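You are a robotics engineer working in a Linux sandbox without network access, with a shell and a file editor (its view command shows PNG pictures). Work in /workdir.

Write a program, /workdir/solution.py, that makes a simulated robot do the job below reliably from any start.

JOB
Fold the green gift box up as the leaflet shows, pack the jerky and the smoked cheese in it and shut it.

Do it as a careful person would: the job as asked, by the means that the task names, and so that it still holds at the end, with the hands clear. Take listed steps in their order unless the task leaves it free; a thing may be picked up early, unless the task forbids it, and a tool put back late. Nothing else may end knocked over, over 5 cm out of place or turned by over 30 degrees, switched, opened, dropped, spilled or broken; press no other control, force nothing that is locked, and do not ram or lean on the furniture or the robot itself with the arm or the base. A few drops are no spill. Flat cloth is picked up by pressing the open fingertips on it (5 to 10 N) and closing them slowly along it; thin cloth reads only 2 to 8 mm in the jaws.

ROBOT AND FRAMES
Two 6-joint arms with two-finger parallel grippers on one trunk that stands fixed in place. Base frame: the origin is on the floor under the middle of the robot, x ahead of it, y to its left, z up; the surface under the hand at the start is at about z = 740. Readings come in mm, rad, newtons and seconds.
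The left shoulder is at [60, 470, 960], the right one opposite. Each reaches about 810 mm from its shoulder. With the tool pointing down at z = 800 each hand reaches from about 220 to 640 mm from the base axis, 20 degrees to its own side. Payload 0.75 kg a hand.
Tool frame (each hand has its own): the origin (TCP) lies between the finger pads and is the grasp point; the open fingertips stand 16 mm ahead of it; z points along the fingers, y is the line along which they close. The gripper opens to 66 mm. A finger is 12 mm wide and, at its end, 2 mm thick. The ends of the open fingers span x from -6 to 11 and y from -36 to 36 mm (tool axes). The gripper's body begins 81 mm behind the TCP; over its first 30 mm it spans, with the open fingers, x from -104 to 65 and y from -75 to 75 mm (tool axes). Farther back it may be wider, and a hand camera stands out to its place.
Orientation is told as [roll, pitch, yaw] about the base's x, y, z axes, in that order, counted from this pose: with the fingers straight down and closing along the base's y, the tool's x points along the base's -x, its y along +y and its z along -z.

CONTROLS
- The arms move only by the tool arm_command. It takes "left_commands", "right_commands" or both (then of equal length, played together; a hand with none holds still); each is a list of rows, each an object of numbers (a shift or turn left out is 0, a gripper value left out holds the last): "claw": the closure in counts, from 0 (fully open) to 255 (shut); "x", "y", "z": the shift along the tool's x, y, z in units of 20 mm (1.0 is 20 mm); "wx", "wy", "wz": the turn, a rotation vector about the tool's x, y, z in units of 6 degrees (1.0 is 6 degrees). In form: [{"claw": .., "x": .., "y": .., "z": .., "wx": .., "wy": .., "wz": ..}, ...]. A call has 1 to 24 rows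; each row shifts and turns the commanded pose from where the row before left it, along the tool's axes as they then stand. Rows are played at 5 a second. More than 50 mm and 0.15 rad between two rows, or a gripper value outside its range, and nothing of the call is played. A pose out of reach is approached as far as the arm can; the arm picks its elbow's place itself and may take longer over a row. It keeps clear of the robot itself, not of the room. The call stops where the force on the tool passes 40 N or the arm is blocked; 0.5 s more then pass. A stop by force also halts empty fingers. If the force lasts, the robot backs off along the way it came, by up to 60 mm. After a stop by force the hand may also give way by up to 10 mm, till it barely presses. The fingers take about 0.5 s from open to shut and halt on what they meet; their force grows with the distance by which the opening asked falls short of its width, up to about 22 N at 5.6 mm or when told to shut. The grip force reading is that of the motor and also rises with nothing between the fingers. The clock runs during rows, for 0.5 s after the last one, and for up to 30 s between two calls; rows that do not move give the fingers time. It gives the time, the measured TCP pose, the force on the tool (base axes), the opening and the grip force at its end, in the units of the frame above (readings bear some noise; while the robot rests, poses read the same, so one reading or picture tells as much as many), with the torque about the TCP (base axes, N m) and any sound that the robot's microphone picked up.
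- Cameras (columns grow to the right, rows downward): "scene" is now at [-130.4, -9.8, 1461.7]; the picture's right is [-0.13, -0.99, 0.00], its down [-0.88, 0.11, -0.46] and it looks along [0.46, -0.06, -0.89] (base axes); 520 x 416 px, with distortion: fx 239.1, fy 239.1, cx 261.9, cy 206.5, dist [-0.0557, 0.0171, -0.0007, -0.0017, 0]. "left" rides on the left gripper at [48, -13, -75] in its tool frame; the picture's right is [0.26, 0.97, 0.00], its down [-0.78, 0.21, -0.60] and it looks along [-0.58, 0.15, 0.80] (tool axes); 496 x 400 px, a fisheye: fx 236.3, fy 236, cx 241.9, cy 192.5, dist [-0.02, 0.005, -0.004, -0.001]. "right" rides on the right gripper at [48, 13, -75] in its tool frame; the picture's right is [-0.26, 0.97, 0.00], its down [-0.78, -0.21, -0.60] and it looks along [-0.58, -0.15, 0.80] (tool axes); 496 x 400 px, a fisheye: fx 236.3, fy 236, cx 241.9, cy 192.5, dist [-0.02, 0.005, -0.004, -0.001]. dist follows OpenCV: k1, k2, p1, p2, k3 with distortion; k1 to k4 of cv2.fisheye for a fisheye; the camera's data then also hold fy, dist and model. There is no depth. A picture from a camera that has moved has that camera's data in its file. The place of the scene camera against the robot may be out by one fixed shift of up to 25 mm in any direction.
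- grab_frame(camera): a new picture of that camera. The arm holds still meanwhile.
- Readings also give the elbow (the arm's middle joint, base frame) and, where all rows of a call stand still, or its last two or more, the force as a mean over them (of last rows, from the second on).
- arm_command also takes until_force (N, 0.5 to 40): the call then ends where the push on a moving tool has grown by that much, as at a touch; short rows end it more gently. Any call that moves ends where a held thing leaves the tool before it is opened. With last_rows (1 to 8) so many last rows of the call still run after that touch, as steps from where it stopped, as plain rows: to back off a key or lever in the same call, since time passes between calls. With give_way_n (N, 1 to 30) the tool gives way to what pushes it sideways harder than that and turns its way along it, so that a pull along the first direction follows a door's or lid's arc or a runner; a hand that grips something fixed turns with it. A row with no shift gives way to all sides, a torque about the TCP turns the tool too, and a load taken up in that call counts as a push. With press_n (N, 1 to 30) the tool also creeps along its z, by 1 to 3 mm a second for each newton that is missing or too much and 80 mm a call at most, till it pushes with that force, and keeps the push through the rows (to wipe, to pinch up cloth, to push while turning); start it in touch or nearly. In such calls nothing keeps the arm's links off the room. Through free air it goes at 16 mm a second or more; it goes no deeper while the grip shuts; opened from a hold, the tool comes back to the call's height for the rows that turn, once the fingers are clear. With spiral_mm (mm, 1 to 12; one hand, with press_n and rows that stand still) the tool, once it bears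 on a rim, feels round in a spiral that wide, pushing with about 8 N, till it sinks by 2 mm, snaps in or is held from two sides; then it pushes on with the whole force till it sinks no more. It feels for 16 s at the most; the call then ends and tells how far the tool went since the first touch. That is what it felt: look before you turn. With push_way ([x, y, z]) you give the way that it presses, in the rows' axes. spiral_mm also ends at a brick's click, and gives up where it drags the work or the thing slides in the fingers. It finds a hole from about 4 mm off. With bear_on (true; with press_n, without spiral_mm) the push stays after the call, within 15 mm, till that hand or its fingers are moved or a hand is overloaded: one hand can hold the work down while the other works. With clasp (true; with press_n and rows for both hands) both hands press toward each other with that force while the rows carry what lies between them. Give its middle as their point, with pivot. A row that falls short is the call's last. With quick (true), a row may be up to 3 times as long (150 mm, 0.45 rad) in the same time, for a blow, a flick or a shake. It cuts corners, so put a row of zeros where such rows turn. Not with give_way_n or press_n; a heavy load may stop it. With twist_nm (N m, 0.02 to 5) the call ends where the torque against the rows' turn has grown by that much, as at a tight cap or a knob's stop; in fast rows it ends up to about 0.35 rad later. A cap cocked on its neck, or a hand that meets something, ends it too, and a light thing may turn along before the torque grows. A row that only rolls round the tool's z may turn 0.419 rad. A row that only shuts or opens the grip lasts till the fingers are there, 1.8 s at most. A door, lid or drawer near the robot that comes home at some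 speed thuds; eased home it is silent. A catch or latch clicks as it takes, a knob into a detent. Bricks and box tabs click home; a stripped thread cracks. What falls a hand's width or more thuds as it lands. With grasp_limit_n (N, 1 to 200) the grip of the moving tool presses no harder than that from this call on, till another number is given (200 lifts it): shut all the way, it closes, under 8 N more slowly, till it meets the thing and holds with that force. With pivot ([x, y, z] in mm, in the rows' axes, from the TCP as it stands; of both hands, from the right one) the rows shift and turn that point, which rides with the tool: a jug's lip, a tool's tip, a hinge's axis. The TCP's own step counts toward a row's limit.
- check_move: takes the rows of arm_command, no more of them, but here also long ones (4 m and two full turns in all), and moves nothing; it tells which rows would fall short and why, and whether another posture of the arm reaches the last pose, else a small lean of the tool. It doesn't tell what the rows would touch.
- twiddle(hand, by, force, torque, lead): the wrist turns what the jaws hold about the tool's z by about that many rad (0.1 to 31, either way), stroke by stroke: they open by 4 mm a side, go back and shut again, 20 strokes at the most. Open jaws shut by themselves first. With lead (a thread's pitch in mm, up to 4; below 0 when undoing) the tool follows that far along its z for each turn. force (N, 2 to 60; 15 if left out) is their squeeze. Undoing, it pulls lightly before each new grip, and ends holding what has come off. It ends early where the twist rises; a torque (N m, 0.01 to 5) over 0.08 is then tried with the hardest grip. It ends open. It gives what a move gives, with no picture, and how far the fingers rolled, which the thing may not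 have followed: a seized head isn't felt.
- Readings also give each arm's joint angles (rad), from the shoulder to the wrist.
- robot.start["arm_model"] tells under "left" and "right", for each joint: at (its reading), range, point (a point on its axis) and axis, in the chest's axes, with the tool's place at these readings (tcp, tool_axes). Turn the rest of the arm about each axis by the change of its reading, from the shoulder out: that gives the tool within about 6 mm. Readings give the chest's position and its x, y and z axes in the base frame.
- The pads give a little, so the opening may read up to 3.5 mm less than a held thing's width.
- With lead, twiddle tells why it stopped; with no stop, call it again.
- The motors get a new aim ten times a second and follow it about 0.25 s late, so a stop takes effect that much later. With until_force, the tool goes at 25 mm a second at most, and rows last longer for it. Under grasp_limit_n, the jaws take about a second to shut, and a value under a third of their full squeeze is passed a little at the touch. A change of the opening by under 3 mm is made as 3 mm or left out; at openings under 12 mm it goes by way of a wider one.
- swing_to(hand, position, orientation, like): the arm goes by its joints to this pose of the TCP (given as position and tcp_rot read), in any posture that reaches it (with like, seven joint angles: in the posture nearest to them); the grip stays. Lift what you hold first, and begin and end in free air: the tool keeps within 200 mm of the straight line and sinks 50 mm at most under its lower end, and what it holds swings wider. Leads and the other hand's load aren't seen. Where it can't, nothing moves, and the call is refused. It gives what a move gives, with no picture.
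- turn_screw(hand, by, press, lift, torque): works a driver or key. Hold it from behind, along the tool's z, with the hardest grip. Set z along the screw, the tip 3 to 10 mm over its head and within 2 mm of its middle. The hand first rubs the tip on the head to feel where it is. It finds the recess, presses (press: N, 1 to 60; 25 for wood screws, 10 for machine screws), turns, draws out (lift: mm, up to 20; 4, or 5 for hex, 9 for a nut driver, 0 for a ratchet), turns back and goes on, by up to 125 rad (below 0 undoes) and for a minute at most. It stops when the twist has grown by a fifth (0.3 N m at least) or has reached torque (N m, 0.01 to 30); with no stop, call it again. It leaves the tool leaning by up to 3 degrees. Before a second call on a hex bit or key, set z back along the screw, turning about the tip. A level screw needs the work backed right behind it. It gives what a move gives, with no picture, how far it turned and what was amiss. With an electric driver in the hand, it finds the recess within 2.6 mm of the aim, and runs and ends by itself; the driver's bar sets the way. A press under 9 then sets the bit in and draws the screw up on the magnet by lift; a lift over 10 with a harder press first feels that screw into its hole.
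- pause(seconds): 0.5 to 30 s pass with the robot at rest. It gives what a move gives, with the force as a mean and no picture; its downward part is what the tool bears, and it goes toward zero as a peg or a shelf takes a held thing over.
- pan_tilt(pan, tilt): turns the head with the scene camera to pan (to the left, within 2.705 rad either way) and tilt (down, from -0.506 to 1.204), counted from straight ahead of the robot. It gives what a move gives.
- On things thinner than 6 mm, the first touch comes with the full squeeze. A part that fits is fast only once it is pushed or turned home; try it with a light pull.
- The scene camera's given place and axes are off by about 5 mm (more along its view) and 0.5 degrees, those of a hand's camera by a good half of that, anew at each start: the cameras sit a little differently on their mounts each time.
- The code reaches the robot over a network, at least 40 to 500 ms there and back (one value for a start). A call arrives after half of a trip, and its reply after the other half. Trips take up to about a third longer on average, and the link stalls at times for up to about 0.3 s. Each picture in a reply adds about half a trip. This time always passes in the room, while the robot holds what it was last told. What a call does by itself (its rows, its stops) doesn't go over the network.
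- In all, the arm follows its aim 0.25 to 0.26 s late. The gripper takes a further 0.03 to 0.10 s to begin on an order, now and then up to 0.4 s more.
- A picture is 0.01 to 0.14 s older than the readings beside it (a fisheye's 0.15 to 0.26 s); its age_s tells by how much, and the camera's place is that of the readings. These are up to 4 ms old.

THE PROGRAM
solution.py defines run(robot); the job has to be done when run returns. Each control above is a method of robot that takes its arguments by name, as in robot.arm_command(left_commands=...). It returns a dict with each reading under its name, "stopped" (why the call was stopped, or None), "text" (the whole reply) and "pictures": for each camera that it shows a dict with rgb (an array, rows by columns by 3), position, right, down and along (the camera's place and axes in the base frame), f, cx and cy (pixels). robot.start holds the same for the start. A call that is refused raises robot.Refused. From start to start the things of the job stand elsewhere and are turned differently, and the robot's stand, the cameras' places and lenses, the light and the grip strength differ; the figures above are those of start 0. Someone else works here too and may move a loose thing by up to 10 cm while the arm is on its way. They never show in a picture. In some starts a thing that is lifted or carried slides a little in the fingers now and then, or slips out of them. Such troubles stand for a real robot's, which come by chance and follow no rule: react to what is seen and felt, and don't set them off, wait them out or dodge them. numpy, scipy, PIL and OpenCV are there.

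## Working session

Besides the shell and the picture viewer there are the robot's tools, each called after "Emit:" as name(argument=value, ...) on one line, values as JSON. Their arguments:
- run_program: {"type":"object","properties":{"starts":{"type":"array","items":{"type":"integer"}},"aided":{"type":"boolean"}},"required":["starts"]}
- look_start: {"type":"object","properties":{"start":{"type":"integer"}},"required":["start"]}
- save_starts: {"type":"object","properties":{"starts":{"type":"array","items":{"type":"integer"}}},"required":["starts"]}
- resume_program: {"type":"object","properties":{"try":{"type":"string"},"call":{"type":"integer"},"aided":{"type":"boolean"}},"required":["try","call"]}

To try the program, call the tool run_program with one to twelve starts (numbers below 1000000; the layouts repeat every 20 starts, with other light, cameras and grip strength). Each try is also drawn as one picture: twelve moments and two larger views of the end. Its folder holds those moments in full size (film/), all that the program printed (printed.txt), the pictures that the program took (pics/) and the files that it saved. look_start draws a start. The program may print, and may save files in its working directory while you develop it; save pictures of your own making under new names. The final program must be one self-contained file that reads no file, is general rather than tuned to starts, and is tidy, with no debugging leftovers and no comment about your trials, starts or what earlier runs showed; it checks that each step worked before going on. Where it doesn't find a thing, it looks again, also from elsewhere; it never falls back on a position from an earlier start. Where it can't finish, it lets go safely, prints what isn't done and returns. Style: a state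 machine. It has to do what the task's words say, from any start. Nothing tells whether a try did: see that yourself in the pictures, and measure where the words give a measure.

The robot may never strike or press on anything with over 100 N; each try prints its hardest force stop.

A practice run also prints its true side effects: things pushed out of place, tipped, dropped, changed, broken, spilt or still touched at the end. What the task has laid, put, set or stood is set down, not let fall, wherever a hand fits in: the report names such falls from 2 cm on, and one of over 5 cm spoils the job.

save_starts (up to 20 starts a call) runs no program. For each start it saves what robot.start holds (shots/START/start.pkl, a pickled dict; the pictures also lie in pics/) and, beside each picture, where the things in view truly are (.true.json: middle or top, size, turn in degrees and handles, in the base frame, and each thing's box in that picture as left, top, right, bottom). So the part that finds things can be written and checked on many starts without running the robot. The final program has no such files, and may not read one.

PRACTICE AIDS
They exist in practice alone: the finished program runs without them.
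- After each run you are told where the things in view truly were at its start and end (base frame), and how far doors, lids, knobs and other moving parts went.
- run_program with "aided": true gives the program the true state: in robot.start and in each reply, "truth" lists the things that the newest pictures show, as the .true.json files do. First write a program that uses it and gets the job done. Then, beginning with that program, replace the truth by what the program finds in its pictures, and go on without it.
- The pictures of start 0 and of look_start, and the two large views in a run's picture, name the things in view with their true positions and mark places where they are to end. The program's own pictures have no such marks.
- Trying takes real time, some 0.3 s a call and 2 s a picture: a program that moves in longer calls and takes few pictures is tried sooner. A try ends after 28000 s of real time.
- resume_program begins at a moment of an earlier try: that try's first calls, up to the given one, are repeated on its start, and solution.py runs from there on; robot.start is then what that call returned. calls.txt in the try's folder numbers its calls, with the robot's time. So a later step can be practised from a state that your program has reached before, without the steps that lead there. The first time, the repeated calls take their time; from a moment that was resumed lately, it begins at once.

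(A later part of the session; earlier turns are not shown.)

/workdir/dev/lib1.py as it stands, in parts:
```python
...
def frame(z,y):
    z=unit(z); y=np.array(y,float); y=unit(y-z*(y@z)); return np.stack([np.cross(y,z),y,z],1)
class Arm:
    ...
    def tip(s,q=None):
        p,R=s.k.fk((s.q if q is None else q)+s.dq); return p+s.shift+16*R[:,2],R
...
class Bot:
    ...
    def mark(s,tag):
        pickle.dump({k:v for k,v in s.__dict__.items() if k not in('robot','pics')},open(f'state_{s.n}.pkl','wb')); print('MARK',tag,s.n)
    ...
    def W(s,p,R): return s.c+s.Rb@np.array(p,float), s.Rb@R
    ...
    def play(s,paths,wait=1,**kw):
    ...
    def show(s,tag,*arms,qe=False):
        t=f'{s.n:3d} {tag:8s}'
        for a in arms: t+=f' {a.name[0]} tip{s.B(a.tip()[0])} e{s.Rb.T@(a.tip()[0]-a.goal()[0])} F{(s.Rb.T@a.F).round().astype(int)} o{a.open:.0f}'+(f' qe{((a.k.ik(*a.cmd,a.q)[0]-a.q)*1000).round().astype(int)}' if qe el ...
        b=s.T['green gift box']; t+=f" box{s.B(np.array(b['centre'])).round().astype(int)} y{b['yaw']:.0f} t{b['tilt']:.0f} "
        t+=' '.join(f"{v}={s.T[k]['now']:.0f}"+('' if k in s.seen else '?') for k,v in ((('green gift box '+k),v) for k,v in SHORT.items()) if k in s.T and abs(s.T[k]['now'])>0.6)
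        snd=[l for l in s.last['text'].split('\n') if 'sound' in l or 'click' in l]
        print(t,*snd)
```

```bash
cd /workdir && ls && cat dev/lib0.py dev/lib1.py && cat solution.py
```

```text
dev
fit004.pkl
m_left.png
m_scene_a.png
m_scene_b.png
mosaic.png
pics
runs
shots
solution.py
start0
v.png
import numpy as np, os, sys, json, pickle
from scipy.spatial.transform import Rotation as Rot
R0=np.diag([-1.,1,-1])
def pose(r,h):
    return np.array(r[h+'_position'],float), Rot.from_euler('xyz',r[h+'_tcp_rot']).as_matrix()@R0
def ori(r,p,y): return Rot.from_euler('xyz',[r,p,y],degrees=True).as_matrix()@R0
def rows_to(p0,R0_,p1,R1,step=40,astep=0.13):
    rv=Rot.from_matrix(R0_.T@R1).as_rotvec()
    n=int(max(1,np.ceil(np.linalg.norm(p1-p0)/step),np.ceil(np.linalg.norm(rv)/astep)))
    rows=[];R=R0_.copy()
    for i in range(n):
        d=R.T@(p1-p0)/n/20; w=np.degrees(rv/n)/6
        rows.append(dict(x=d[0],y=d[1],z=d[2],wx=w[0],wy=w[1],wz=w[2]))
        R=R@Rot.from_rotvec(rv/n).as_matrix()
    return [{k:float(v) for k,v in r.items()} for r in rows]
IDX=[0,1,3,4,5,6]
class Kin:
    def __init__(s,m):
        s.at=np.array(m['at'])[IDX]; s.pt=np.array(m['point'])[IDX]+[0,0,960]; s.ax=np.array(m['axis'])[IDX]
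        s.ax/=np.linalg.norm(s.ax,axis=1)[:,None]
        s.rng=np.array(m['range'])[IDX]; s.p=np.array(m['tcp'])+[0,0,960]
        U,_,V=np.linalg.svd(np.array(m['tool_axes']).T); s.R=U@V
    def fk(s,q,jac=False):
        R=np.eye(3);t=np.zeros(3);A=[];P=[]
        for a,p,d in zip(s.ax,s.pt,q-s.at):
            A.append(R@a);P.append(R@p+t)
            K=np.array([[0,-a[2],a[1]],[a[2],0,-a[0]],[-a[1],a[0],0]])
            Q=np.eye(3)+np.sin(d)*K+(1-np.cos(d))*K@K
            t=t+R@(p-Q@p);R=R@Q
        p=R@s.p+t;R=R@s.R
        if not jac: return p,R
        A=np.array(A);P=np.array(P)
        return p,R,np.vstack([np.cross(A,p-P).T,A.T]),P
    def ik(s,p,R,q,it=60):
        q=np.array(q,float);W=np.array([1,1,1,200,200,200.])
        for i in range(it):
            p0,R0_,J,_=s.fk(q,True)
            e=np.r_[p-p0,Rot.from_matrix(R@R0_.T).as_rotvec()]*W
            if np.linalg.norm(e)<0.01:break
            J=J*W[:,None]
            d=np.linalg.solve(J.T@J+np.eye(6)*(4+np.linalg.norm(e)*10),J.T@e)
            q=np.clip(q+d/max(1,np.abs(d).max()/0.3),s.rng[:,0],s.rng[:,1])
        return q,np.linalg.norm(e)
from lib0 import *
from scipy.spatial.transform import Slerp
np.set_printoptions(precision=1,suppress=True,linewidth=200)
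KP=np.array([43,265,227,78,37,10.4])
FRIC=np.array([4,11.5,9,2,2,4])*1e-3
SHORT={'left side':'Ls','right side':'Rs','left front ear':'LFe','right front ear':'RFe','left back ear':'LBe','right back ear':'RBe','front wall':'F','wall top':'T','inner wall':'I','back wall':'B','lid':'Lid','left lid wing':'Lw','right lid wing':'Rw','lid flap':'Fl'}
def unit(v): v=np.array(v,float); return v/np.linalg.norm(v)
def frame(z,y):
    z=unit(z); y=np.array(y,float); y=unit(y-z*(y@z)); return np.stack([np.cross(y,z),y,z],1)
class Arm:
    def __init__(s,name,r,model,cal):
        s.name=name; s.k=Kin(model); s.dq=cal[:6]; s.shift=cal[12:15]
        s.read(r); s.cmd=pose(r,name); s.qd=s.q.copy(); s.dir=np.zeros(6); s.bias=np.array([0,-5.5,0,0,0,0])*1e-3; s.claw=0; s.push=np.zeros(3)
    def read(s,r):
        s.q=np.array(r[s.name+'_joint angles'])[IDX]; s.q=s.k.ik(*pose(r,s.name),s.q)[0]
        s.open=r[s.name+'_opening']; s.F=np.array(r.get(s.name+'_mean force',r[s.name+'_ft_force']))
    def tip(s,q=None):
        p,R=s.k.fk((s.q if q is None else q)+s.dq); return p+s.shift+16*R[:,2],R
    def goal(s): return s.tip(s.qd)
    def row(s,p,R,push=None,claw=None):
        if push is not None: s.push=np.array(push,float)
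        q,e=s.k.ik(p-16*R[:,2]-s.shift,R,s.qd+s.dq); q=q-s.dq
        if e>1: print('UNREACH',s.name,p,e)
        d=q-s.qd; s.qd=q
        if not getattr(s,'frozen',False): s.dir=np.clip(s.dir+d/0.0015,-1,1)
        return s.row_q(claw)
    def row_q(s,claw=None):
        p,R,J,_=s.k.fk(s.qd,True); Jt=(J[:3]+np.cross(J[3:].T,16*R[:,2]).T)/1000
        p1,R1=s.k.fk(s.qd+s.bias+s.dir*FRIC+Jt.T@s.push/KP); p0,R0_=s.cmd; s.cmd=(p1,R1)
        d=R0_.T@(p1-p0)/20; w=np.degrees(Rot.from_matrix(R0_.T@R1).as_rotvec())/6
        if claw is not None: s.claw=claw
        return dict(x=float(d[0]),y=float(d[1]),z=float(d[2]),wx=float(w[0]),wy=float(w[1]),wz=float(w[2]),claw=float(s.claw))
def line(a,b,step,astep=0.1):
    rv=Rot.from_matrix(a[1].T@b[1]).as_rotvec()
    n=int(max(1,np.ceil(np.linalg.norm(b[0]-a[0])/step),np.ceil(np.linalg.norm(rv)/astep)))
    return [(a[0]+(b[0]-a[0])*t,a[1]@Rot.from_rotvec(rv*t).as_matrix()) for t in np.arange(1,n+1)/n]
class Bot:
    def __init__(s,robot,cal=None):
        s.robot=robot; r=robot.start; s.n=0; s.T={}; s.pics=[]
        if 'arm_model' in r and r['clock']==0:
            s.arms={h:Arm(h,r,r['arm_model'][h],cal[h]) for h in('left','right')}; s.truth(r)
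            b=s.T['green gift box']; s.setbox(b['centre'],b['yaw'])
        else:
            src=open('/workdir/dev/resume.txt').read().split()
            st=pickle.load(open(f'/workdir/runs/{src[0]}/state_{src[1]}.pkl','rb')); s.__dict__.update(st)
        s.L=s.arms['left']; s.R=s.arms['right']
    def mark(s,tag):
        pickle.dump({k:v for k,v in s.__dict__.items() if k not in('robot','pics')},open(f'state_{s.n}.pkl','wb')); print('MARK',tag,s.n)
    def setbox(s,c,yaw): s.c=np.array([c[0],c[1],740.]); s.Rb=Rot.from_euler('z',yaw,degrees=True).as_matrix()
    def rebox(s): b=s.T['green gift box']; s.setbox(b['centre'],b['yaw'])
    def W(s,p,R): return s.c+s.Rb@np.array(p,float), s.Rb@R
    def B(s,p): return s.Rb.T@(p-s.c)
    def truth(s,r):
        for t in r.get('truth',[]): s.T[t['name']]=t
        s.seen=[t['name'] for t in r.get('truth',[])]
    def call(s,f,**kw):
        r=getattr(s.robot,f)(**kw); s.n+=1; s.truth(r)
        if 'left_position' in r:
            for a in s.arms.values(): a.read(r)
            s.last=r
        return r
    def play(s,paths,wait=1,**kw):
        n=max(len(p) for p in paths.values())
        for i in range(0,n,22):
            m=min(22,n-i); rows={}
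            for a,P in paths.items():
                rows[a.name+'_commands']=[a.row(*P[j]) if j<len(P) else {} for j in range(i,i+m)]+([{}]*wait if i+m==n else [])
            r=s.call('arm_command',**rows,**kw)
            if r['stopped']:
                print('STOP',r['stopped'])
                for a in s.arms.values(): a.cmd=pose(r,a.name); a.qd=a.q.copy(); a.dir*=0
                break
        return r
    def go(s,a,pts,step=30,claw=None,wait=1,**kw):
        cur=a.goal(); P=[]
        f0=a.push
        for p,R,*f in pts:
            nx=s.W(p,R); Q=line(cur,nx,step); cur=nx
            f1=s.Rb@np.array(f[0],float) if f else np.zeros(3)
            Q+=[Q[-1]]*int(max(0,np.ceil(np.linalg.norm(f1-f0)/2.5)-len(Q)))
            P+=[(p,R,f0+(f1-f0)*(i+1)/len(Q)) for i,(p,R) in enumerate(Q)]; f0=f1
        if claw is not None: a.claw=claw
        return s.play({a:P},wait,**kw)
    def trim(s,a,n=1):
        for i in range(n):
            s.call('pause',seconds=0.5)
            e=a.qd-a.q; a.bias+=e
            r=s.call('arm_command',**{a.name+'_commands':[a.row_q(),{},{}]})
    def look(s,cam):
        r=s.call('grab_frame',camera=cam); return r['pictures'][cam]
    def show(s,tag,*arms,qe=False):
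        t=f'{s.n:3d} {tag:8s}'
        for a in arms: t+=f' {a.name[0]} tip{s.B(a.tip()[0])} e{s.Rb.T@(a.tip()[0]-a.goal()[0])} F{(s.Rb.T@a.F).round().astype(int)} o{a.open:.0f}'+(f' qe{((a.k.ik(*a.cmd,a.q)[0]-a.q)*1000).round().astype(int)}' if qe else '')
        b=s.T['green gift box']; t+=f" box{s.B(np.array(b['centre'])).round().astype(int)} y{b['yaw']:.0f} t{b['tilt']:.0f} "
        t+=' '.join(f"{v}={s.T[k]['now']:.0f}"+('' if k in s.seen else '?') for k,v in ((('green gift box '+k),v) for k,v in SHORT.items()) if k in s.T and abs(s.T[k]['now'])>0.6)
        snd=[l for l in s.last['text'].split('\n') if 'sound' in l or 'click' in l]
        print(t,*snd)
import sys; sys.path.insert(0,'/workdir/dev')
from lib1 import *
def run(robot):
    b=Bot(robot,pickle.load(open('/workdir/dev/cal0.pkl','rb'))); L,R=b.L,b.R
    def S(phi,o,f,z=3,ui=77):
        t=np.radians(phi); O=frame([np.sin(t),-.05,-np.cos(t)],[np.cos(t),0,np.sin(t)])
        return (np.array([ui,60,z])+o/2*O[:,1],O,[0,0,-f])
    def gap(phi):
        t=np.radians(phi+2.6); d=9.5; return d*np.cos(t)+np.sqrt(53.2**2-(d*np.sin(t))**2)
    L.claw=255; b.play({L:[(*b.W(*S(-2,63,20,3)[:2]),L.push)]*3},wait=3,grasp_limit_n=12); b.show('close',L); print(b.last['left_grip_force'])
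    def roll(phis): b.play({L:[(*b.W(*S(p,gap(p),20)[:2]),L.push) for p in phis]},wait=0); b.show('roll',L); print(b.last['left_grip_force'],np.degrees(np.arcsin(L.tip()[1][2,1])))
    roll([0,4,8]); roll([13,18]); roll([24,30]); roll([36,42])
    b.look('left')
    b.go(L,[S(42,66,10,3)],claw=0,wait=4); b.show('open',L); b.look('left'); L.frozen=False
    b.go(L,[S(30,66,0,10,95),S(10,66,0,100,95)]); b.show('up',L); b.call('pause',seconds=5); b.show('up',L); b.look('left'); b.mark('end')
```

View /workdir/start0/pics/000_scene.png

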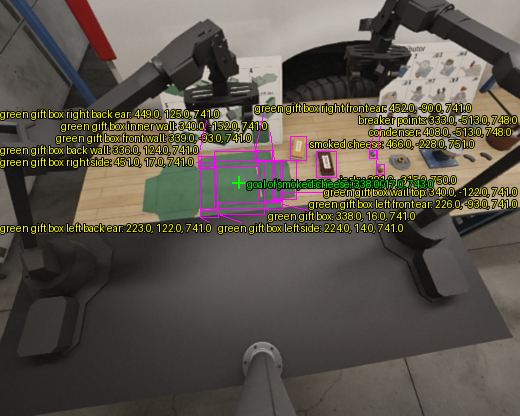

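View /workdir/mosaic.png

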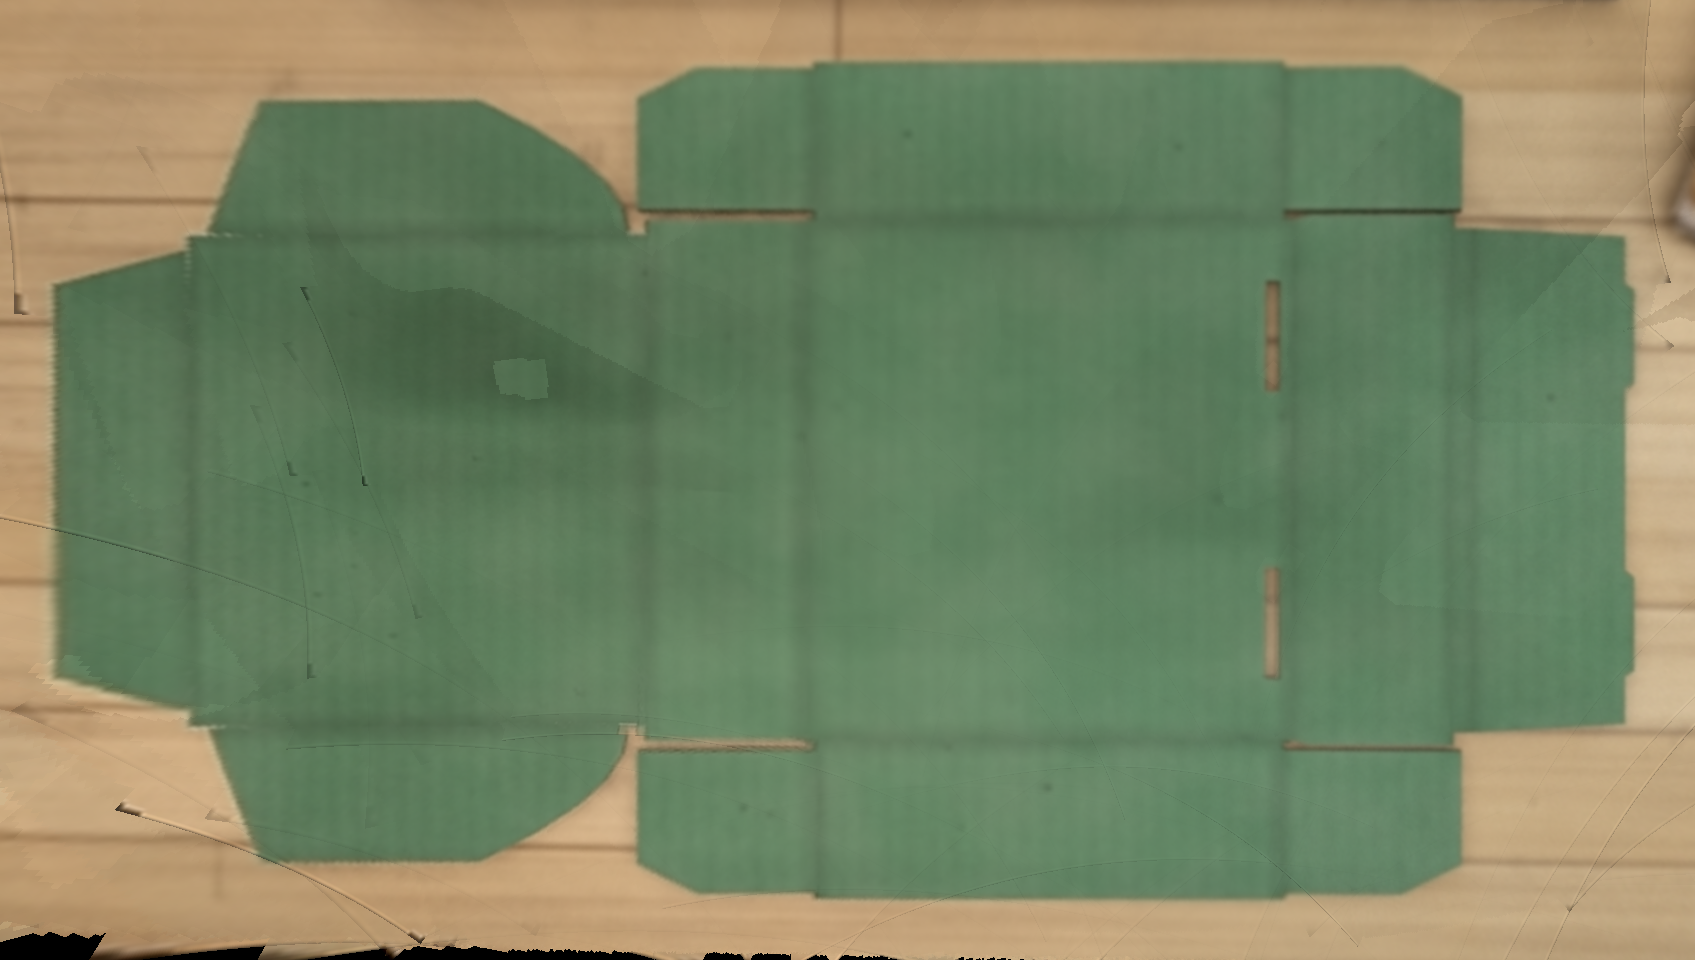

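```bash
cd /workdir && cat dev/cam.py dev/an4.py dev/an5.py dev/cal0.py dev/mont.py; ls dev runs; python3 - <<'E'
import json,glob
for s in range(20):
    f=sorted(glob.glob(f'shots/{s}/**/*scene*.true.json',recursive=True))
    T=json.load(open(f[0]))
    T=T if isinstance(T,list) else T.get('things',T)
    d={t['name']:t for t in T}
    def g(n):
        t=d.get(n)
        return None if t is None else (*[round(x) for x in t['centre'][:2]],round(t['yaw']))
    lf=[k for k in d if 'leaflet' in k or 'card' in k]
    print(s,g('green gift box'),g('jerky'),g('smoked cheese'),[(k,g(k)) for k in lf])
E
```

```text
import numpy as np, cv2
def project(pic, P):
    P=np.asarray(P,float); sh=P.shape[:-1]
    d=P.reshape(-1,3)-np.array(pic['position'])
    x,y,z=d@np.array(pic['right']),d@np.array(pic['down']),d@np.array(pic['along'])
    k=pic['dist']
    if pic['model']=='fisheye':
        r=np.hypot(x,y)+1e-9; t=np.arctan2(r,z); t2=t*t
        s=t*(1+t2*(k[0]+t2*(k[1]+t2*(k[2]+t2*k[3]))))/r
        a,b=x*s,y*s
        a=np.where(t<1.4,a,1e3)
    else:
        zz=np.maximum(z,1e-3); a,b=x/zz,y/zz; r2=a*a+b*b
        s=1+r2*(k[0]+r2*(k[1]+r2*k[4]))
        a,b=a*s+2*k[2]*a*b+k[3]*(r2+2*a*a), b*s+k[2]*(r2+2*b*b)+2*k[3]*a*b
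    return np.stack([pic['f']*a+pic['cx'],pic['fy']*b+pic['cy']],-1).reshape(sh+(2,))
def top(pic,x0=50,x1=850,y0=-700,y1=700,res=3,z=741):
    X,Y=np.meshgrid(np.arange(x1,x0,-res),np.arange(y1,y0,-res),indexing='ij')
    uv=project(pic,np.stack([X,Y,np.full(X.shape,z)],-1)).astype(np.float32)
    return cv2.remap(pic['rgb'],uv[...,0],uv[...,1],cv2.INTER_LINEAR)
import sys; sys.path.insert(0,'/workdir/dev')
from lib0 import *
from cam import *
from scipy.ndimage import map_coordinates, gaussian_filter
np.set_printoptions(precision=1,suppress=True,linewidth=200)
HALF=[(0,-191.5),(30,-191.5),(30,-194),(62,-194),(62,-191.5),(81.5,-191.5),(84,-137),None,(90,-137),(128,-137),(138,-119),(138,-78),(139.7,-78),(139.7,78),(138,78),(138,119),(128,137),(90,137),None,(90,142),(103,151),(115,168),(126.5,190),(126.5,265),(84,280),None,(76.5,289),(65,331),(0,331)]
def samples():
    P=[];N=[]
    for sg in (1,-1):
        for a,b in zip(HALF[:-1],HALF[1:]):
            if a is None or b is None: continue
            a=np.array(a,float);b=np.array(b,float);L=np.linalg.norm(b-a)
            if L<8: continue
            n=np.array([(b-a)[1],-(b-a)[0]])/L
            for t in np.arange(3,L-2,4): P.append((a+(b-a)*t/L)*[sg,1]);N.append(n*[sg,1])
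    return np.array(P),np.array(N)
P2,N2=samples()
def moved(pic,x):
    q=dict(pic);Q=Rot.from_rotvec(x[3:]).as_matrix()
    q['position']=np.array(pic['position'])+x[:3]
    for k in('right','down','along'): q[k]=Q@np.array(pic[k])
    return q
def fit(pic,c,yaw):
    Rb=Rot.from_euler('z',yaw).as_matrix()
    rgb=gaussian_filter(pic['rgb'].astype(float),(0.7,0.7,0)); 
    g=(rgb[...,1]-rgb[...,0]); lum=rgb.max(-1)
    x=np.zeros(6); N=np.c_[N2,0*N2[:,0]]@Rb.T
    for it,rad in enumerate([30,25,20,14,10,7,5,4,3,3]):
        q=moved(pic,x)
        P=np.c_[P2,0*P2[:,0]]@Rb.T+[c[0],c[1],740]
        P[:,2]+=np.where(((q['position']-P)*N).sum(1)>0,0,2.9)
        uv=project(q,P); t=project(q,P+np.cross([0,0,1],N))-uv; n=np.c_[t[:,1],-t[:,0]]; n/=np.linalg.norm(n,axis=1)[:,None]+1e-9
        n*=np.sign(((project(q,P+N)-uv)*n).sum(1))[:,None]
        s=np.arange(-rad-3,rad+3.1,0.5); S=uv[:,None]+n[:,None]*s[None,:,None]
        G=map_coordinates(g,[S[...,1],S[...,0]],order=1,cval=0); Lm=map_coordinates(lum,[S[...,1],S[...,0]],order=1,cval=0)
        D=(G[:,4:-8]-G[:,8:-4])*((G[:,:-12]>12)&(G[:,12:]<-12)&(Lm[:,12:]>80))
        D*=np.exp(-0.5*(s[6:-6]/rad)**2)[None]**0.3
        j=D.argmax(1);ok=D.max(1)>10
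        w=np.maximum(D-0.6*D.max(1)[:,None],0)*(np.abs(np.arange(D.shape[1])[None]-j[:,None])<5); d=(w*s[6:-6]).sum(1)/(w.sum(1)+1e-9)
        J=np.stack([((project(moved(pic,x+e),P)-uv)*n).sum(1)/e.sum() for e in np.diag([.1]*3+[1e-3]*3)],1)
        dx=np.zeros(6); Pr=np.diag([1/15.**2]*3+[1/0.08**2]*3)*(10 if it<3 else 1)
        for k in range(6):
            w=ok/(1+((d-J@dx)/(rad/5))**2)
            dx=np.linalg.solve((J.T*w)@J+Pr,(J.T*w)@d-Pr@x)
        x+=dx
    res=(d-J@dx)[ok]
    return x,ok.sum(),np.median(np.abs(res)),np.linalg.inv((J.T*w)@J+Pr)
if __name__=='__main__':
    log=pickle.load(open('runs/004_start0/log.pkl','rb'))
    yaw=np.radians(1.15);c=np.array([337.8,15.6,742.9])
    out=[];stack=[];s=3.0
    U,V=np.meshgrid(np.arange(160,-160,-1/s),np.arange(350,-215,-1/s),indexing='ij')
    P=np.stack([c[0]+U*np.cos(yaw)-V*np.sin(yaw),c[1]+U*np.sin(yaw)+V*np.cos(yaw),0*U+c[2]],-1)
    acc=np.zeros(U.shape+(3,));W=np.zeros(U.shape)
    for k,h,cc,r in log[1:]:
        if k=='pause': last=r
        if k!='pic' or h=='scene': continue
        pic=r['pictures'][h]; r=last; x,n,m,C=fit(pic,c,yaw); q=moved(pic,x)
        p,R=pose(r,h); Q=Rot.from_rotvec(x[3:]).as_matrix()
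        dt=q['position']+Q@(p-pic['position'])-p
        if len(out)%2==0: print(h[0],n,round(m,2),'dtcp',dt,'rot base',np.degrees(x[3:]),'rot tool',np.degrees(R.T@x[3:]),'sd',np.sqrt(np.diag(C))[:3])
        out.append((h,r,x,C,n,m))
        uv=project(q,P).astype(np.float32); im=cv2.remap(pic['rgb'],uv[...,0],uv[...,1],cv2.INTER_CUBIC).astype(float)
        ok=cv2.erode((cv2.morphologyEx((pic['rgb'][...,1]>70).astype(np.uint8),cv2.MORPH_CLOSE,np.ones((5,5)))),np.ones((7,7)))
        d=q['position']-P; dist=np.linalg.norm(d,axis=-1)
        w=cv2.remap(ok,uv[...,0],uv[...,1],cv2.INTER_NEAREST)*(d[...,2]/dist)**6/dist**4*1e8*(m<0.4)*(n>80)
        acc+=im*w[...,None];W+=w
    pickle.dump(out,open('fit004.pkl','wb'))
    im=(acc/(W[...,None]+1e-12)).clip(0,255).astype(np.uint8)[:,:,::-1].copy()
    cv2.imwrite('mosaic.png',im)
    for sg in(1,-1):
        for a in HALF:
            if a: cv2.circle(im,(int(round((350-a[1])*s)),int(round((160-sg*a[0])*s))),2,(0,0,255),-1)
    cv2.imwrite('v.png',im)
import sys; sys.path.insert(0,'/workdir/dev')
from lib0 import *
np.set_printoptions(precision=2,suppress=True,linewidth=200)
out=pickle.load(open('fit004.pkl','rb'))
log=pickle.load(open('runs/004_start0/log.pkl','rb'))
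K={h:Kin(log[0][3]['arm_model'][h]) for h in('left','right')}
pics=[r['pictures'][h] for k,h,c,r in log[1:] if k=='pic' and h!='scene']
def sk(a): return np.array([[0,-a[2],a[1]],[a[2],0,-a[0]],[-a[1],a[0],0]])
for hand in K:
  for model in (['base'],['base','cam'],['joint','cam'],['joint','cam','shift'],['joint','cam','base'],['base','cam','lash'],['base','cam','lin'],['base','cam','joint','lash']):
    A=[];b=[];AA=[];bb=[];qp=K[hand].at
    for (h,r,x,C,n,m),pic in zip(out,pics):
        if h!=hand: continue
        q=np.array(r[h+'_joint angles'])[IDX];p,R,J,P=K[h].fk(q,True)
        d=np.array(pic['position'])-p
        T=np.eye(6);T[:3,3:]=-sk(d)
        B={'base':T*([10]*3+[.05]*3),'shift':T[:,:3]*50,'joint':T@J*0.05,'cam':np.kron(np.eye(2),R)*([3]*3+[.006]*3),'lash':T@J*np.sign(q-qp)*0.005,'lin':np.hstack([T*([3]*3+[.01]*3)*(p[i]-[338,0,840][i])/100 for i in range(3)])}
        qp=q
        a=np.hstack([B[k] for k in model]); L=np.linalg.cholesky(np.linalg.inv(C*0.3+np.diag([.3**2]*3+[.001**2]*3))).T
        A.append(L@a);b.append(L@x);AA.append(np.linalg.inv(T)@a);bb.append(np.linalg.inv(T)@x)
    A=np.vstack(A);b=np.hstack(b)
    th=np.linalg.solve(A.T@A+np.eye(A.shape[1]),A.T@b)
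    res=np.array([y-a@th for a,y in zip(AA,bb)]);res[:,3:]*=57.3
    print(hand,model,'chi',np.sqrt(np.mean((A@th-b)**2)).round(2),res.std(0), th if len(th)<25 else '')
import sys,glob; sys.path.insert(0,'/workdir/dev')
from lib0 import *
np.set_printoptions(precision=3,suppress=True,linewidth=200)
out=pickle.load(open('fit004.pkl','rb'))
log=pickle.load(open('runs/004_start0/log.pkl','rb'))
l5=pickle.load(open('runs/005_start0/log.pkl','rb'))
K={h:Kin(log[0][3]['arm_model'][h]) for h in('left','right')}
pics=[r['pictures'][h] for k,h,c,r in log[1:] if k=='pic' and h!='scene']
def sk(a): return np.array([[0,-a[2],a[1]],[a[2],0,-a[0]],[-a[1],a[0],0]])
cal={}
for hand in K:
    A=[];b=[]
    S=np.r_[[.04]*6,[3]*3,[.006]*3,[3]*3]
    for (h,r,x,C,n,m),pic in zip(out,pics):
        if h!=hand: continue
        q=np.array(r[h+'_joint angles'])[IDX];p,R,J,P=K[h].fk(q,True)
        T=np.eye(6);T[:3,3:]=-sk(np.array(pic['position'])-p)
        a=np.hstack([T@J,np.kron(np.eye(2),R),T[:,:3]]); L=np.linalg.cholesky(np.linalg.inv(C+np.diag([.7**2]*3+[.002**2]*3))).T
        A.append(L@a);b.append(L@x)
    r=[r for k,C,r in l5 if k=='press'][5]
    q=np.array(r[hand+'_joint angles'])[IDX];p,R,J,P=K[hand].fk(q,True)
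    A.append(np.r_[J[2],np.zeros(6),0,0,1][None]/0.4);b.append([(758.9-p[2])/0.4])
    A=np.vstack(A)*S;b=np.hstack(b)
    th=np.linalg.solve(A.T@A+np.eye(A.shape[1]),A.T@b)
    print(hand,th*S,np.sqrt(np.mean((A@th-b)**2)),(A@th-b)[-1]); cal[hand]=th*S
pickle.dump(cal,open('dev/cal0.pkl','wb'))
import sys,glob,cv2,numpy as np,os
run=sys.argv[1] if len(sys.argv)>1 and sys.argv[1]!='-' else sorted(glob.glob('runs/*'))[-1]
if not os.path.isdir(run): run=glob.glob(f'runs/{run}_*')[0]
sel=sys.argv[2] if len(sys.argv)>2 else ':'
cols=int(sys.argv[3]) if len(sys.argv)>3 else 3
sc=float(sys.argv[4]) if len(sys.argv)>4 else 1
F=[f for f in sorted(glob.glob(run+'/pics/*.png')) if not os.path.basename(f).startswith('000')]
F=eval('F['+sel+']') if ':' in sel else [F[int(i)] for i in sel.split(',')]
ims=[]
for f in F:
    im=cv2.imread(f)
    if 'scene' in f:
        import json; sys.path.insert(0,'/workdir/dev'); from cam import project
        j=json.load(open(f[:-3]+'json')); u,v=project(j,[350,50,790.]); u=int(np.clip(u-124,0,520-248)); v=int(np.clip(v-110,0,216))
        im=cv2.resize(im[v:v+200,u:u+248],(496,400),interpolation=cv2.INTER_CUBIC)
    else: im=im[::-1,::-1]
    im=(255*(im/255.)**0.75).astype(np.uint8)
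    im=cv2.resize(im,None,fx=sc,fy=sc,interpolation=cv2.INTER_CUBIC if sc>=1 else cv2.INTER_AREA)
    cv2.putText(im,os.path.basename(f)[:-4],(5,20),0,.6,(0,0,255),2); ims.append(im)
while len(ims)%cols: ims.append(ims[0]*0)
cv2.imwrite('v.png',np.vstack([np.hstack(ims[i:i+cols]) for i in range(0,len(ims),cols)]))
dev:
__pycache__
an1.py
an2.py
an3.py
an4.py
an5.py
an6.py
an7.py
cal0.pkl
cal0.py
cam.py
geo.py
lib0.py
lib1.py
mont.py
resume.txt

runs:
002_start19
003_start19
004_start0
005_start0
006_start0
007_start0
008_start0
009_start0
010_start0
011_start0
0 (338, 16, 1) (381, -315, 174) (466, -228, 161) []
1 (339, 35, 9) (518, -200, -66) (321, -227, 83) []
2 (382, 94, 20) (320, -180, 87) (598, -156, 160) []
3 (334, 18, -8) (313, -262, -88) (438, -240, 173) []
4 (378, 199, -2) (394, -148, -162) (546, -33, -76) [('distributor leaflet', (677, -625, -90))]
5 (329, 157, 3) (382, -124, 7) (379, -197, -177) [('gift box leaflet', (695, 254, -96))]
6 (393, 84, 1) (466, -140, 14) (627, -161, -142) []
7 (329, 76, 6) (423, -313, -79) (565, -160, -154) []
8 (442, -16, 12) (332, -260, 179) (609, -287, -98) []
9 (357, 15, -20) (308, -310, -88) (414, -237, -37) [('gift box leaflet', (654, 34, -93))]
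10 (362, 168, -1) (419, -137, 114) (544, -160, -41) []
11 (418, 87, -4) (390, -183, 19) (534, -140, 24) []
12 (387, 146, 29) (523, -157, 108) (369, -165, 170) []
13 (321, 39, -23) (266, -216, -43) (485, -276, 18) []
14 (298, -4, 5) (436, -297, 106) (262, -292, 80) []
15 (317, 232, 26) (321, -73, 23) (520, -81, 135) []
16 (408, 60, 33) (283, -248, 110) (600, -241, 132) []
17 (436, 96, 32) (370, -135, -71) (512, -261, 23) []
18 (335, 45, -9) (395, -370, 150) (558, -249, -68) []
19 (422, 92, 7) (462, -203, -70) (619, -72, 5) []
```

```bash
cd /workdir && echo "010_start0 5" > dev/resume.txt && cat > solution.py <<'E'
import sys; sys.path.insert(0,'/workdir/dev')
from lib1 import *
def run(robot):
    b=Bot(robot,pickle.load(open('/workdir/dev/cal0.pkl','rb'))); L,R=b.L,b.R
    Lp=53.2; ui=77
    def S(phi,o,f,z=3):
        t=np.radians(phi); O=frame([np.sin(t),-.05,-np.cos(t)],[np.cos(t),0,np.sin(t)])
        return (*b.W(np.array([ui,60,z])+o/2*O[:,1],O),[0,0,-f])
    def geo(al,h0):
        e=np.array([Lp*np.cos(np.radians(al))+86.5-ui,Lp*np.sin(np.radians(al))-1.5]); g=np.sqrt(e@e-h0*h0)
        return np.degrees(np.arctan2(e[1],e[0])-np.arctan2(h0,g)),g
    ang=lambda: b.T['green gift box right side']['now']
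    def sh(t): b.show(t,L); print('    g',b.last['left_grip_force'],'phi',np.degrees(np.arcsin(L.tip()[1][2,1])).round(1))
    P=26
    for k in range(4):
        a0=ang(); p0=-2
        e=np.array([Lp*np.cos(np.radians(a0))+86.5-ui,Lp*np.sin(np.radians(a0))-1.5]); h0=e@[-np.sin(np.radians(p0)),np.cos(np.radians(p0))]
        g0=geo(a0,h0)[1]
        L.claw=255; b.play({L:[S(p0,g,P) for g in np.linspace(66,g0,4)[1:]]},wait=2,grasp_limit_n=12); sh('close')
        al=np.arange(a0,100,1.); tab=np.array([geo(x,h0) for x in al]); G=lambda p: np.interp(p,tab[:,0],tab[:,1])
        for seg in ([2,6,10,14],[18,22,26]):
            b.play({L:[S(p,G(p),P) for p in seg]},wait=0); sh('roll')
        L.claw=0; g1=L.open
        b.play({L:[S(p,g,P) for p,g in zip(np.linspace(26,-2,7)[1:],np.minimum(66,np.linspace(g1,g1+2*(66-g1),7)[1:]))]},wait=1); sh('open')
        b.mark('s')
E
```

```text
(no output)
```

Emit:
resume_program(try="010_start0", call=5, aided=true)

```text
start 0: the program ran to its end; ended at 44 s after 16 calls; force stops 0; side effects: jerky box is still touched; picture: runs/012_start0/film.png
truly, at the start (base frame, mm): green gift box middle [338.0, 16.0, 741.0], turned 1.0 degrees; jerky middle [381.0, -315.0, 750.0], turned 174.0 degrees; green gift box inside top [338.0, 17.0, 743.0], turned 1.0 degrees; smoked cheese middle [466.0, -228.0, 751.0], turned 161.0 degrees; green gift box left side middle [224.0, 14.0, 741.0], turned to -0.0 degrees (shut 90.0, open 0.0); green gift box back wall middle [336.0, 124.0, 741.0], turned to -0.0 degrees (shut 90.0, open 0.0); green gift box left back ear middle [223.0, 122.0, 741.0], turned to 0.0 degrees (shut 90.0, open 0.0); green gift box front wall middle [339.0, -93.0, 741.0], turned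 to -0.0 degrees (shut 90.0, open 0.0); green gift box left front ear middle [226.0, -93.0, 741.0], turned to -0.0 degrees (shut 90.0, open 0.0); condenser middle [408.0, -513.0, 748.0], turned -90.0 degrees; green gift box wall top middle [340.0, -122.0, 741.0], turned to -0.0 degrees (shut 90.0, open 0.0); breaker points middle [333.0, -513.0, 748.0], turned -90.0 degrees; green gift box right side middle [451.0, 17.0, 741.0], turned to -0.0 degrees (shut 90.0, open 0.0); green gift box inner wall middle [340.0, -152.0, 741.0], turned to -0.0 degrees (shut 90.0, open 0.0); green gift box right back ear middle [449.0, 125.0, 741.0], turned to 0.0 degrees (shut 90.0, open 0.0); green gift box right front ear middle [452.0, -90.0, 741.0], turned to -0.0 degrees (shut 90.0, open 0.0)
truly, at the end (base frame, mm): green gift box middle [336.0, 18.0, 741.0], turned 0.0 degrees; jerky middle [381.0, -315.0, 750.0], turned 174.0 degrees; green gift box inside top [336.0, 20.0, 743.0], turned 0.0 degrees; smoked cheese middle [466.0, -228.0, 751.0], turned 161.0 degrees; green gift box right back ear middle [446.0, 126.0, 752.0], turned to 0.0 degrees (shut 90.0, open 0.0); green gift box right side middle [447.0, 19.0, 752.0], turned to 24.3 degrees (shut 90.0, open 0.0); green gift box back wall middle [336.0, 126.0, 742.0], turned to 0.2 degrees (shut 90.0, open 0.0); green gift box right lid wing middle [437.0, 233.0, 742.0], turned to 0.0 degrees (shut 90.0, open 0.0); gift box leaflet middle [598.0, 36.0, 873.0], turned -91.0 degrees; green gift box right front ear middle [448.0, -89.0, 752.0], turned to -0.0 degrees (shut 90.0, open 0.0); green gift box lid middle [335.0, 229.0, 742.0], turned to -0.2 degrees (shut 90.0, open 0.0); green gift box front wall middle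 [337.0, -90.0, 742.0], turned to 0.1 degrees (shut 90.0, open 0.0); green gift box wall top middle [337.0, -120.0, 742.0], turned to -0.0 degrees (shut 90.0, open 0.0); green gift box left back ear middle [223.0, 125.0, 742.0], turned to 0.0 degrees (shut 90.0, open 0.0); green gift box left side middle [223.0, 17.0, 742.0], turned to 0.0 degrees (shut 90.0, open 0.0); green gift box inner wall middle [337.0, -150.0, 742.0], turned to -0.0 degrees (shut 90.0, open 0.0)
truly, parts that move: green gift box left side turns from 90 (shut) to 0 (open) degrees: -0 at the start, -0 to -0 on the way, 0 at the end; green gift box back wall turns from 90 (shut) to 0 (open) degrees: -0 at the start, -0 to 0.3 on the way, 0.2 at the end; green gift box left back ear turns from 90 (shut) to 0 (open) degrees: 0 at the start, 0 to 0 on the way, 0 at the end; green gift box front wall turns from 90 (shut) to 0 (open) degrees: -0 at the start, -0 to 0.1 on the way, 0.1 at the end; green gift box left front ear turns from 90 (shut) to 0 (open) degrees: -0 at the start, -0 to -0 on the way, -0 at the end; green gift box wall top turns from 90 (shut) to 0 (open) degrees: -0 at the start, -0 to -0 on the way, -0 at the end; green gift box right side turns from 90 (shut) to 0 (open) degrees: -0 at the start, -0 to 55.6 on the way, 24.3 at the end; green gift box inner wall turns from 90 (shut) to 0 (open) degrees: -0 at the start, -0 to -0 on the way, -0 at the end
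  6 close    l tip[108.7  59.8   1.9] e[ 0.4 -0.2  0. ] F[ 7 -6 32] o60 box[0 0 1] y1 t0 
    g 10.6 phi -2.6
  7 roll     l tip[107.1  59.5  10.4] e[ 0.1 -0.5 -0.1] F[  9 -11  31] o60 box[0 0 1] y1 t0 Rs=18
    g 10.5 phi 13.3
  8 roll     l tip[104.4  59.6  16.5] e[ 0.1 -0.4  0.2] F[ 5 -8 29] o58 box[0 0 1] y1 t0 Rs=33
    g 10.4 phi 25.8
  9 open     l tip[110.7  60.2   2. ] e[0.8 0.2 0.2] F[-6  7 29] o65 box[-1  0  1] y1 t0 Rs=11
    g 0.1 phi -2.0
MARK s 9
 10 close    l tip[107.7  59.9   1.7] e[-0.  -0.1 -0.3] F[ 9 -8 31] o59 box[-1  0  1] y1 t0 Rs=11
    g 10.3 phi -2.6
 11 roll     l tip[106.1  60.2  10.2] e[-0.1  0.2 -0.1] F[ 8 -8 28] o58 box[-1  0  1] y1 t0 Rs=30
    g 11.1 phi 13.6
 12 roll     l tip[103.2  59.9  15.8] e[-0.2 -0.1 -0. ] F[ 2 -6 30] o56 box[-1  0  1] y1 t0 Rs=44
    g 10.4 phi 25.6
 13 open     l tip[110.   60.7   1.7] e[ 0.   0.7 -0.1] F[-6  8 28] o66 box[-2  1  1] y1 t0 Rs=17
    g 0.1 phi -2.3
MARK s 13
 14 close    l tip[106.1  60.4   1.6] e[-0.8  0.4 -0.3] F[ 5 -5 31] o57 box[-2  1  1] y1 t0 Rs=17
    g 10.9 phi -2.7
 15 roll     l tip[104.1  60.3   9.6] e[-1.1  0.3 -0.4] F[  7 -10  30] o55 box[-2  1  1] y1 t0 Rs=36
    g 10.5 phi 13.0
 16 roll     l tip[101.7  60.2  15.1] e[-0.6  0.2 -0.3] F[ 2 -6 32] o53 box[-2  1  1] y1 t0 Rs=50
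    g 11.5 phi 25.3
 17 open     l tip[109.8  60.6   1.6] e[-0.2  0.6 -0.2] F[-5  6 29] o66 box[-2  2  1] y0 t0 Rs=22
    g 0.1 phi -2.3
MARK s 17
 18 close    l tip[105.8  60.7   1.5] e[-0.3  0.7 -0.5] F[ 4 -3 32] o57 box[-2  2  1] y0 t0 Rs=22
    g 9.1 phi -2.7
 19 roll     l tip[103.4  60.4   9.5] e[-0.9  0.4 -0.3] F[ 7 -7 29] o53 box[-1  2  1] y0 t0 Rs=41
    g 10.2 phi 13.0
 20 roll     l tip[100.5  60.2  14.5] e[-0.9  0.2 -0.4] F[ 2 -7 30] o51 box[-1  2  1] y0 t0 Rs=56
    g 10.5 phi 25.4
 21 open     l tip[110.   60.4   1.7] e[-0.   0.4 -0.1] F[-6  7 29] o65 box[-2  2  1] y0 t0 Rs=24
    g 0.1 phi -2.3
MARK s 21
```

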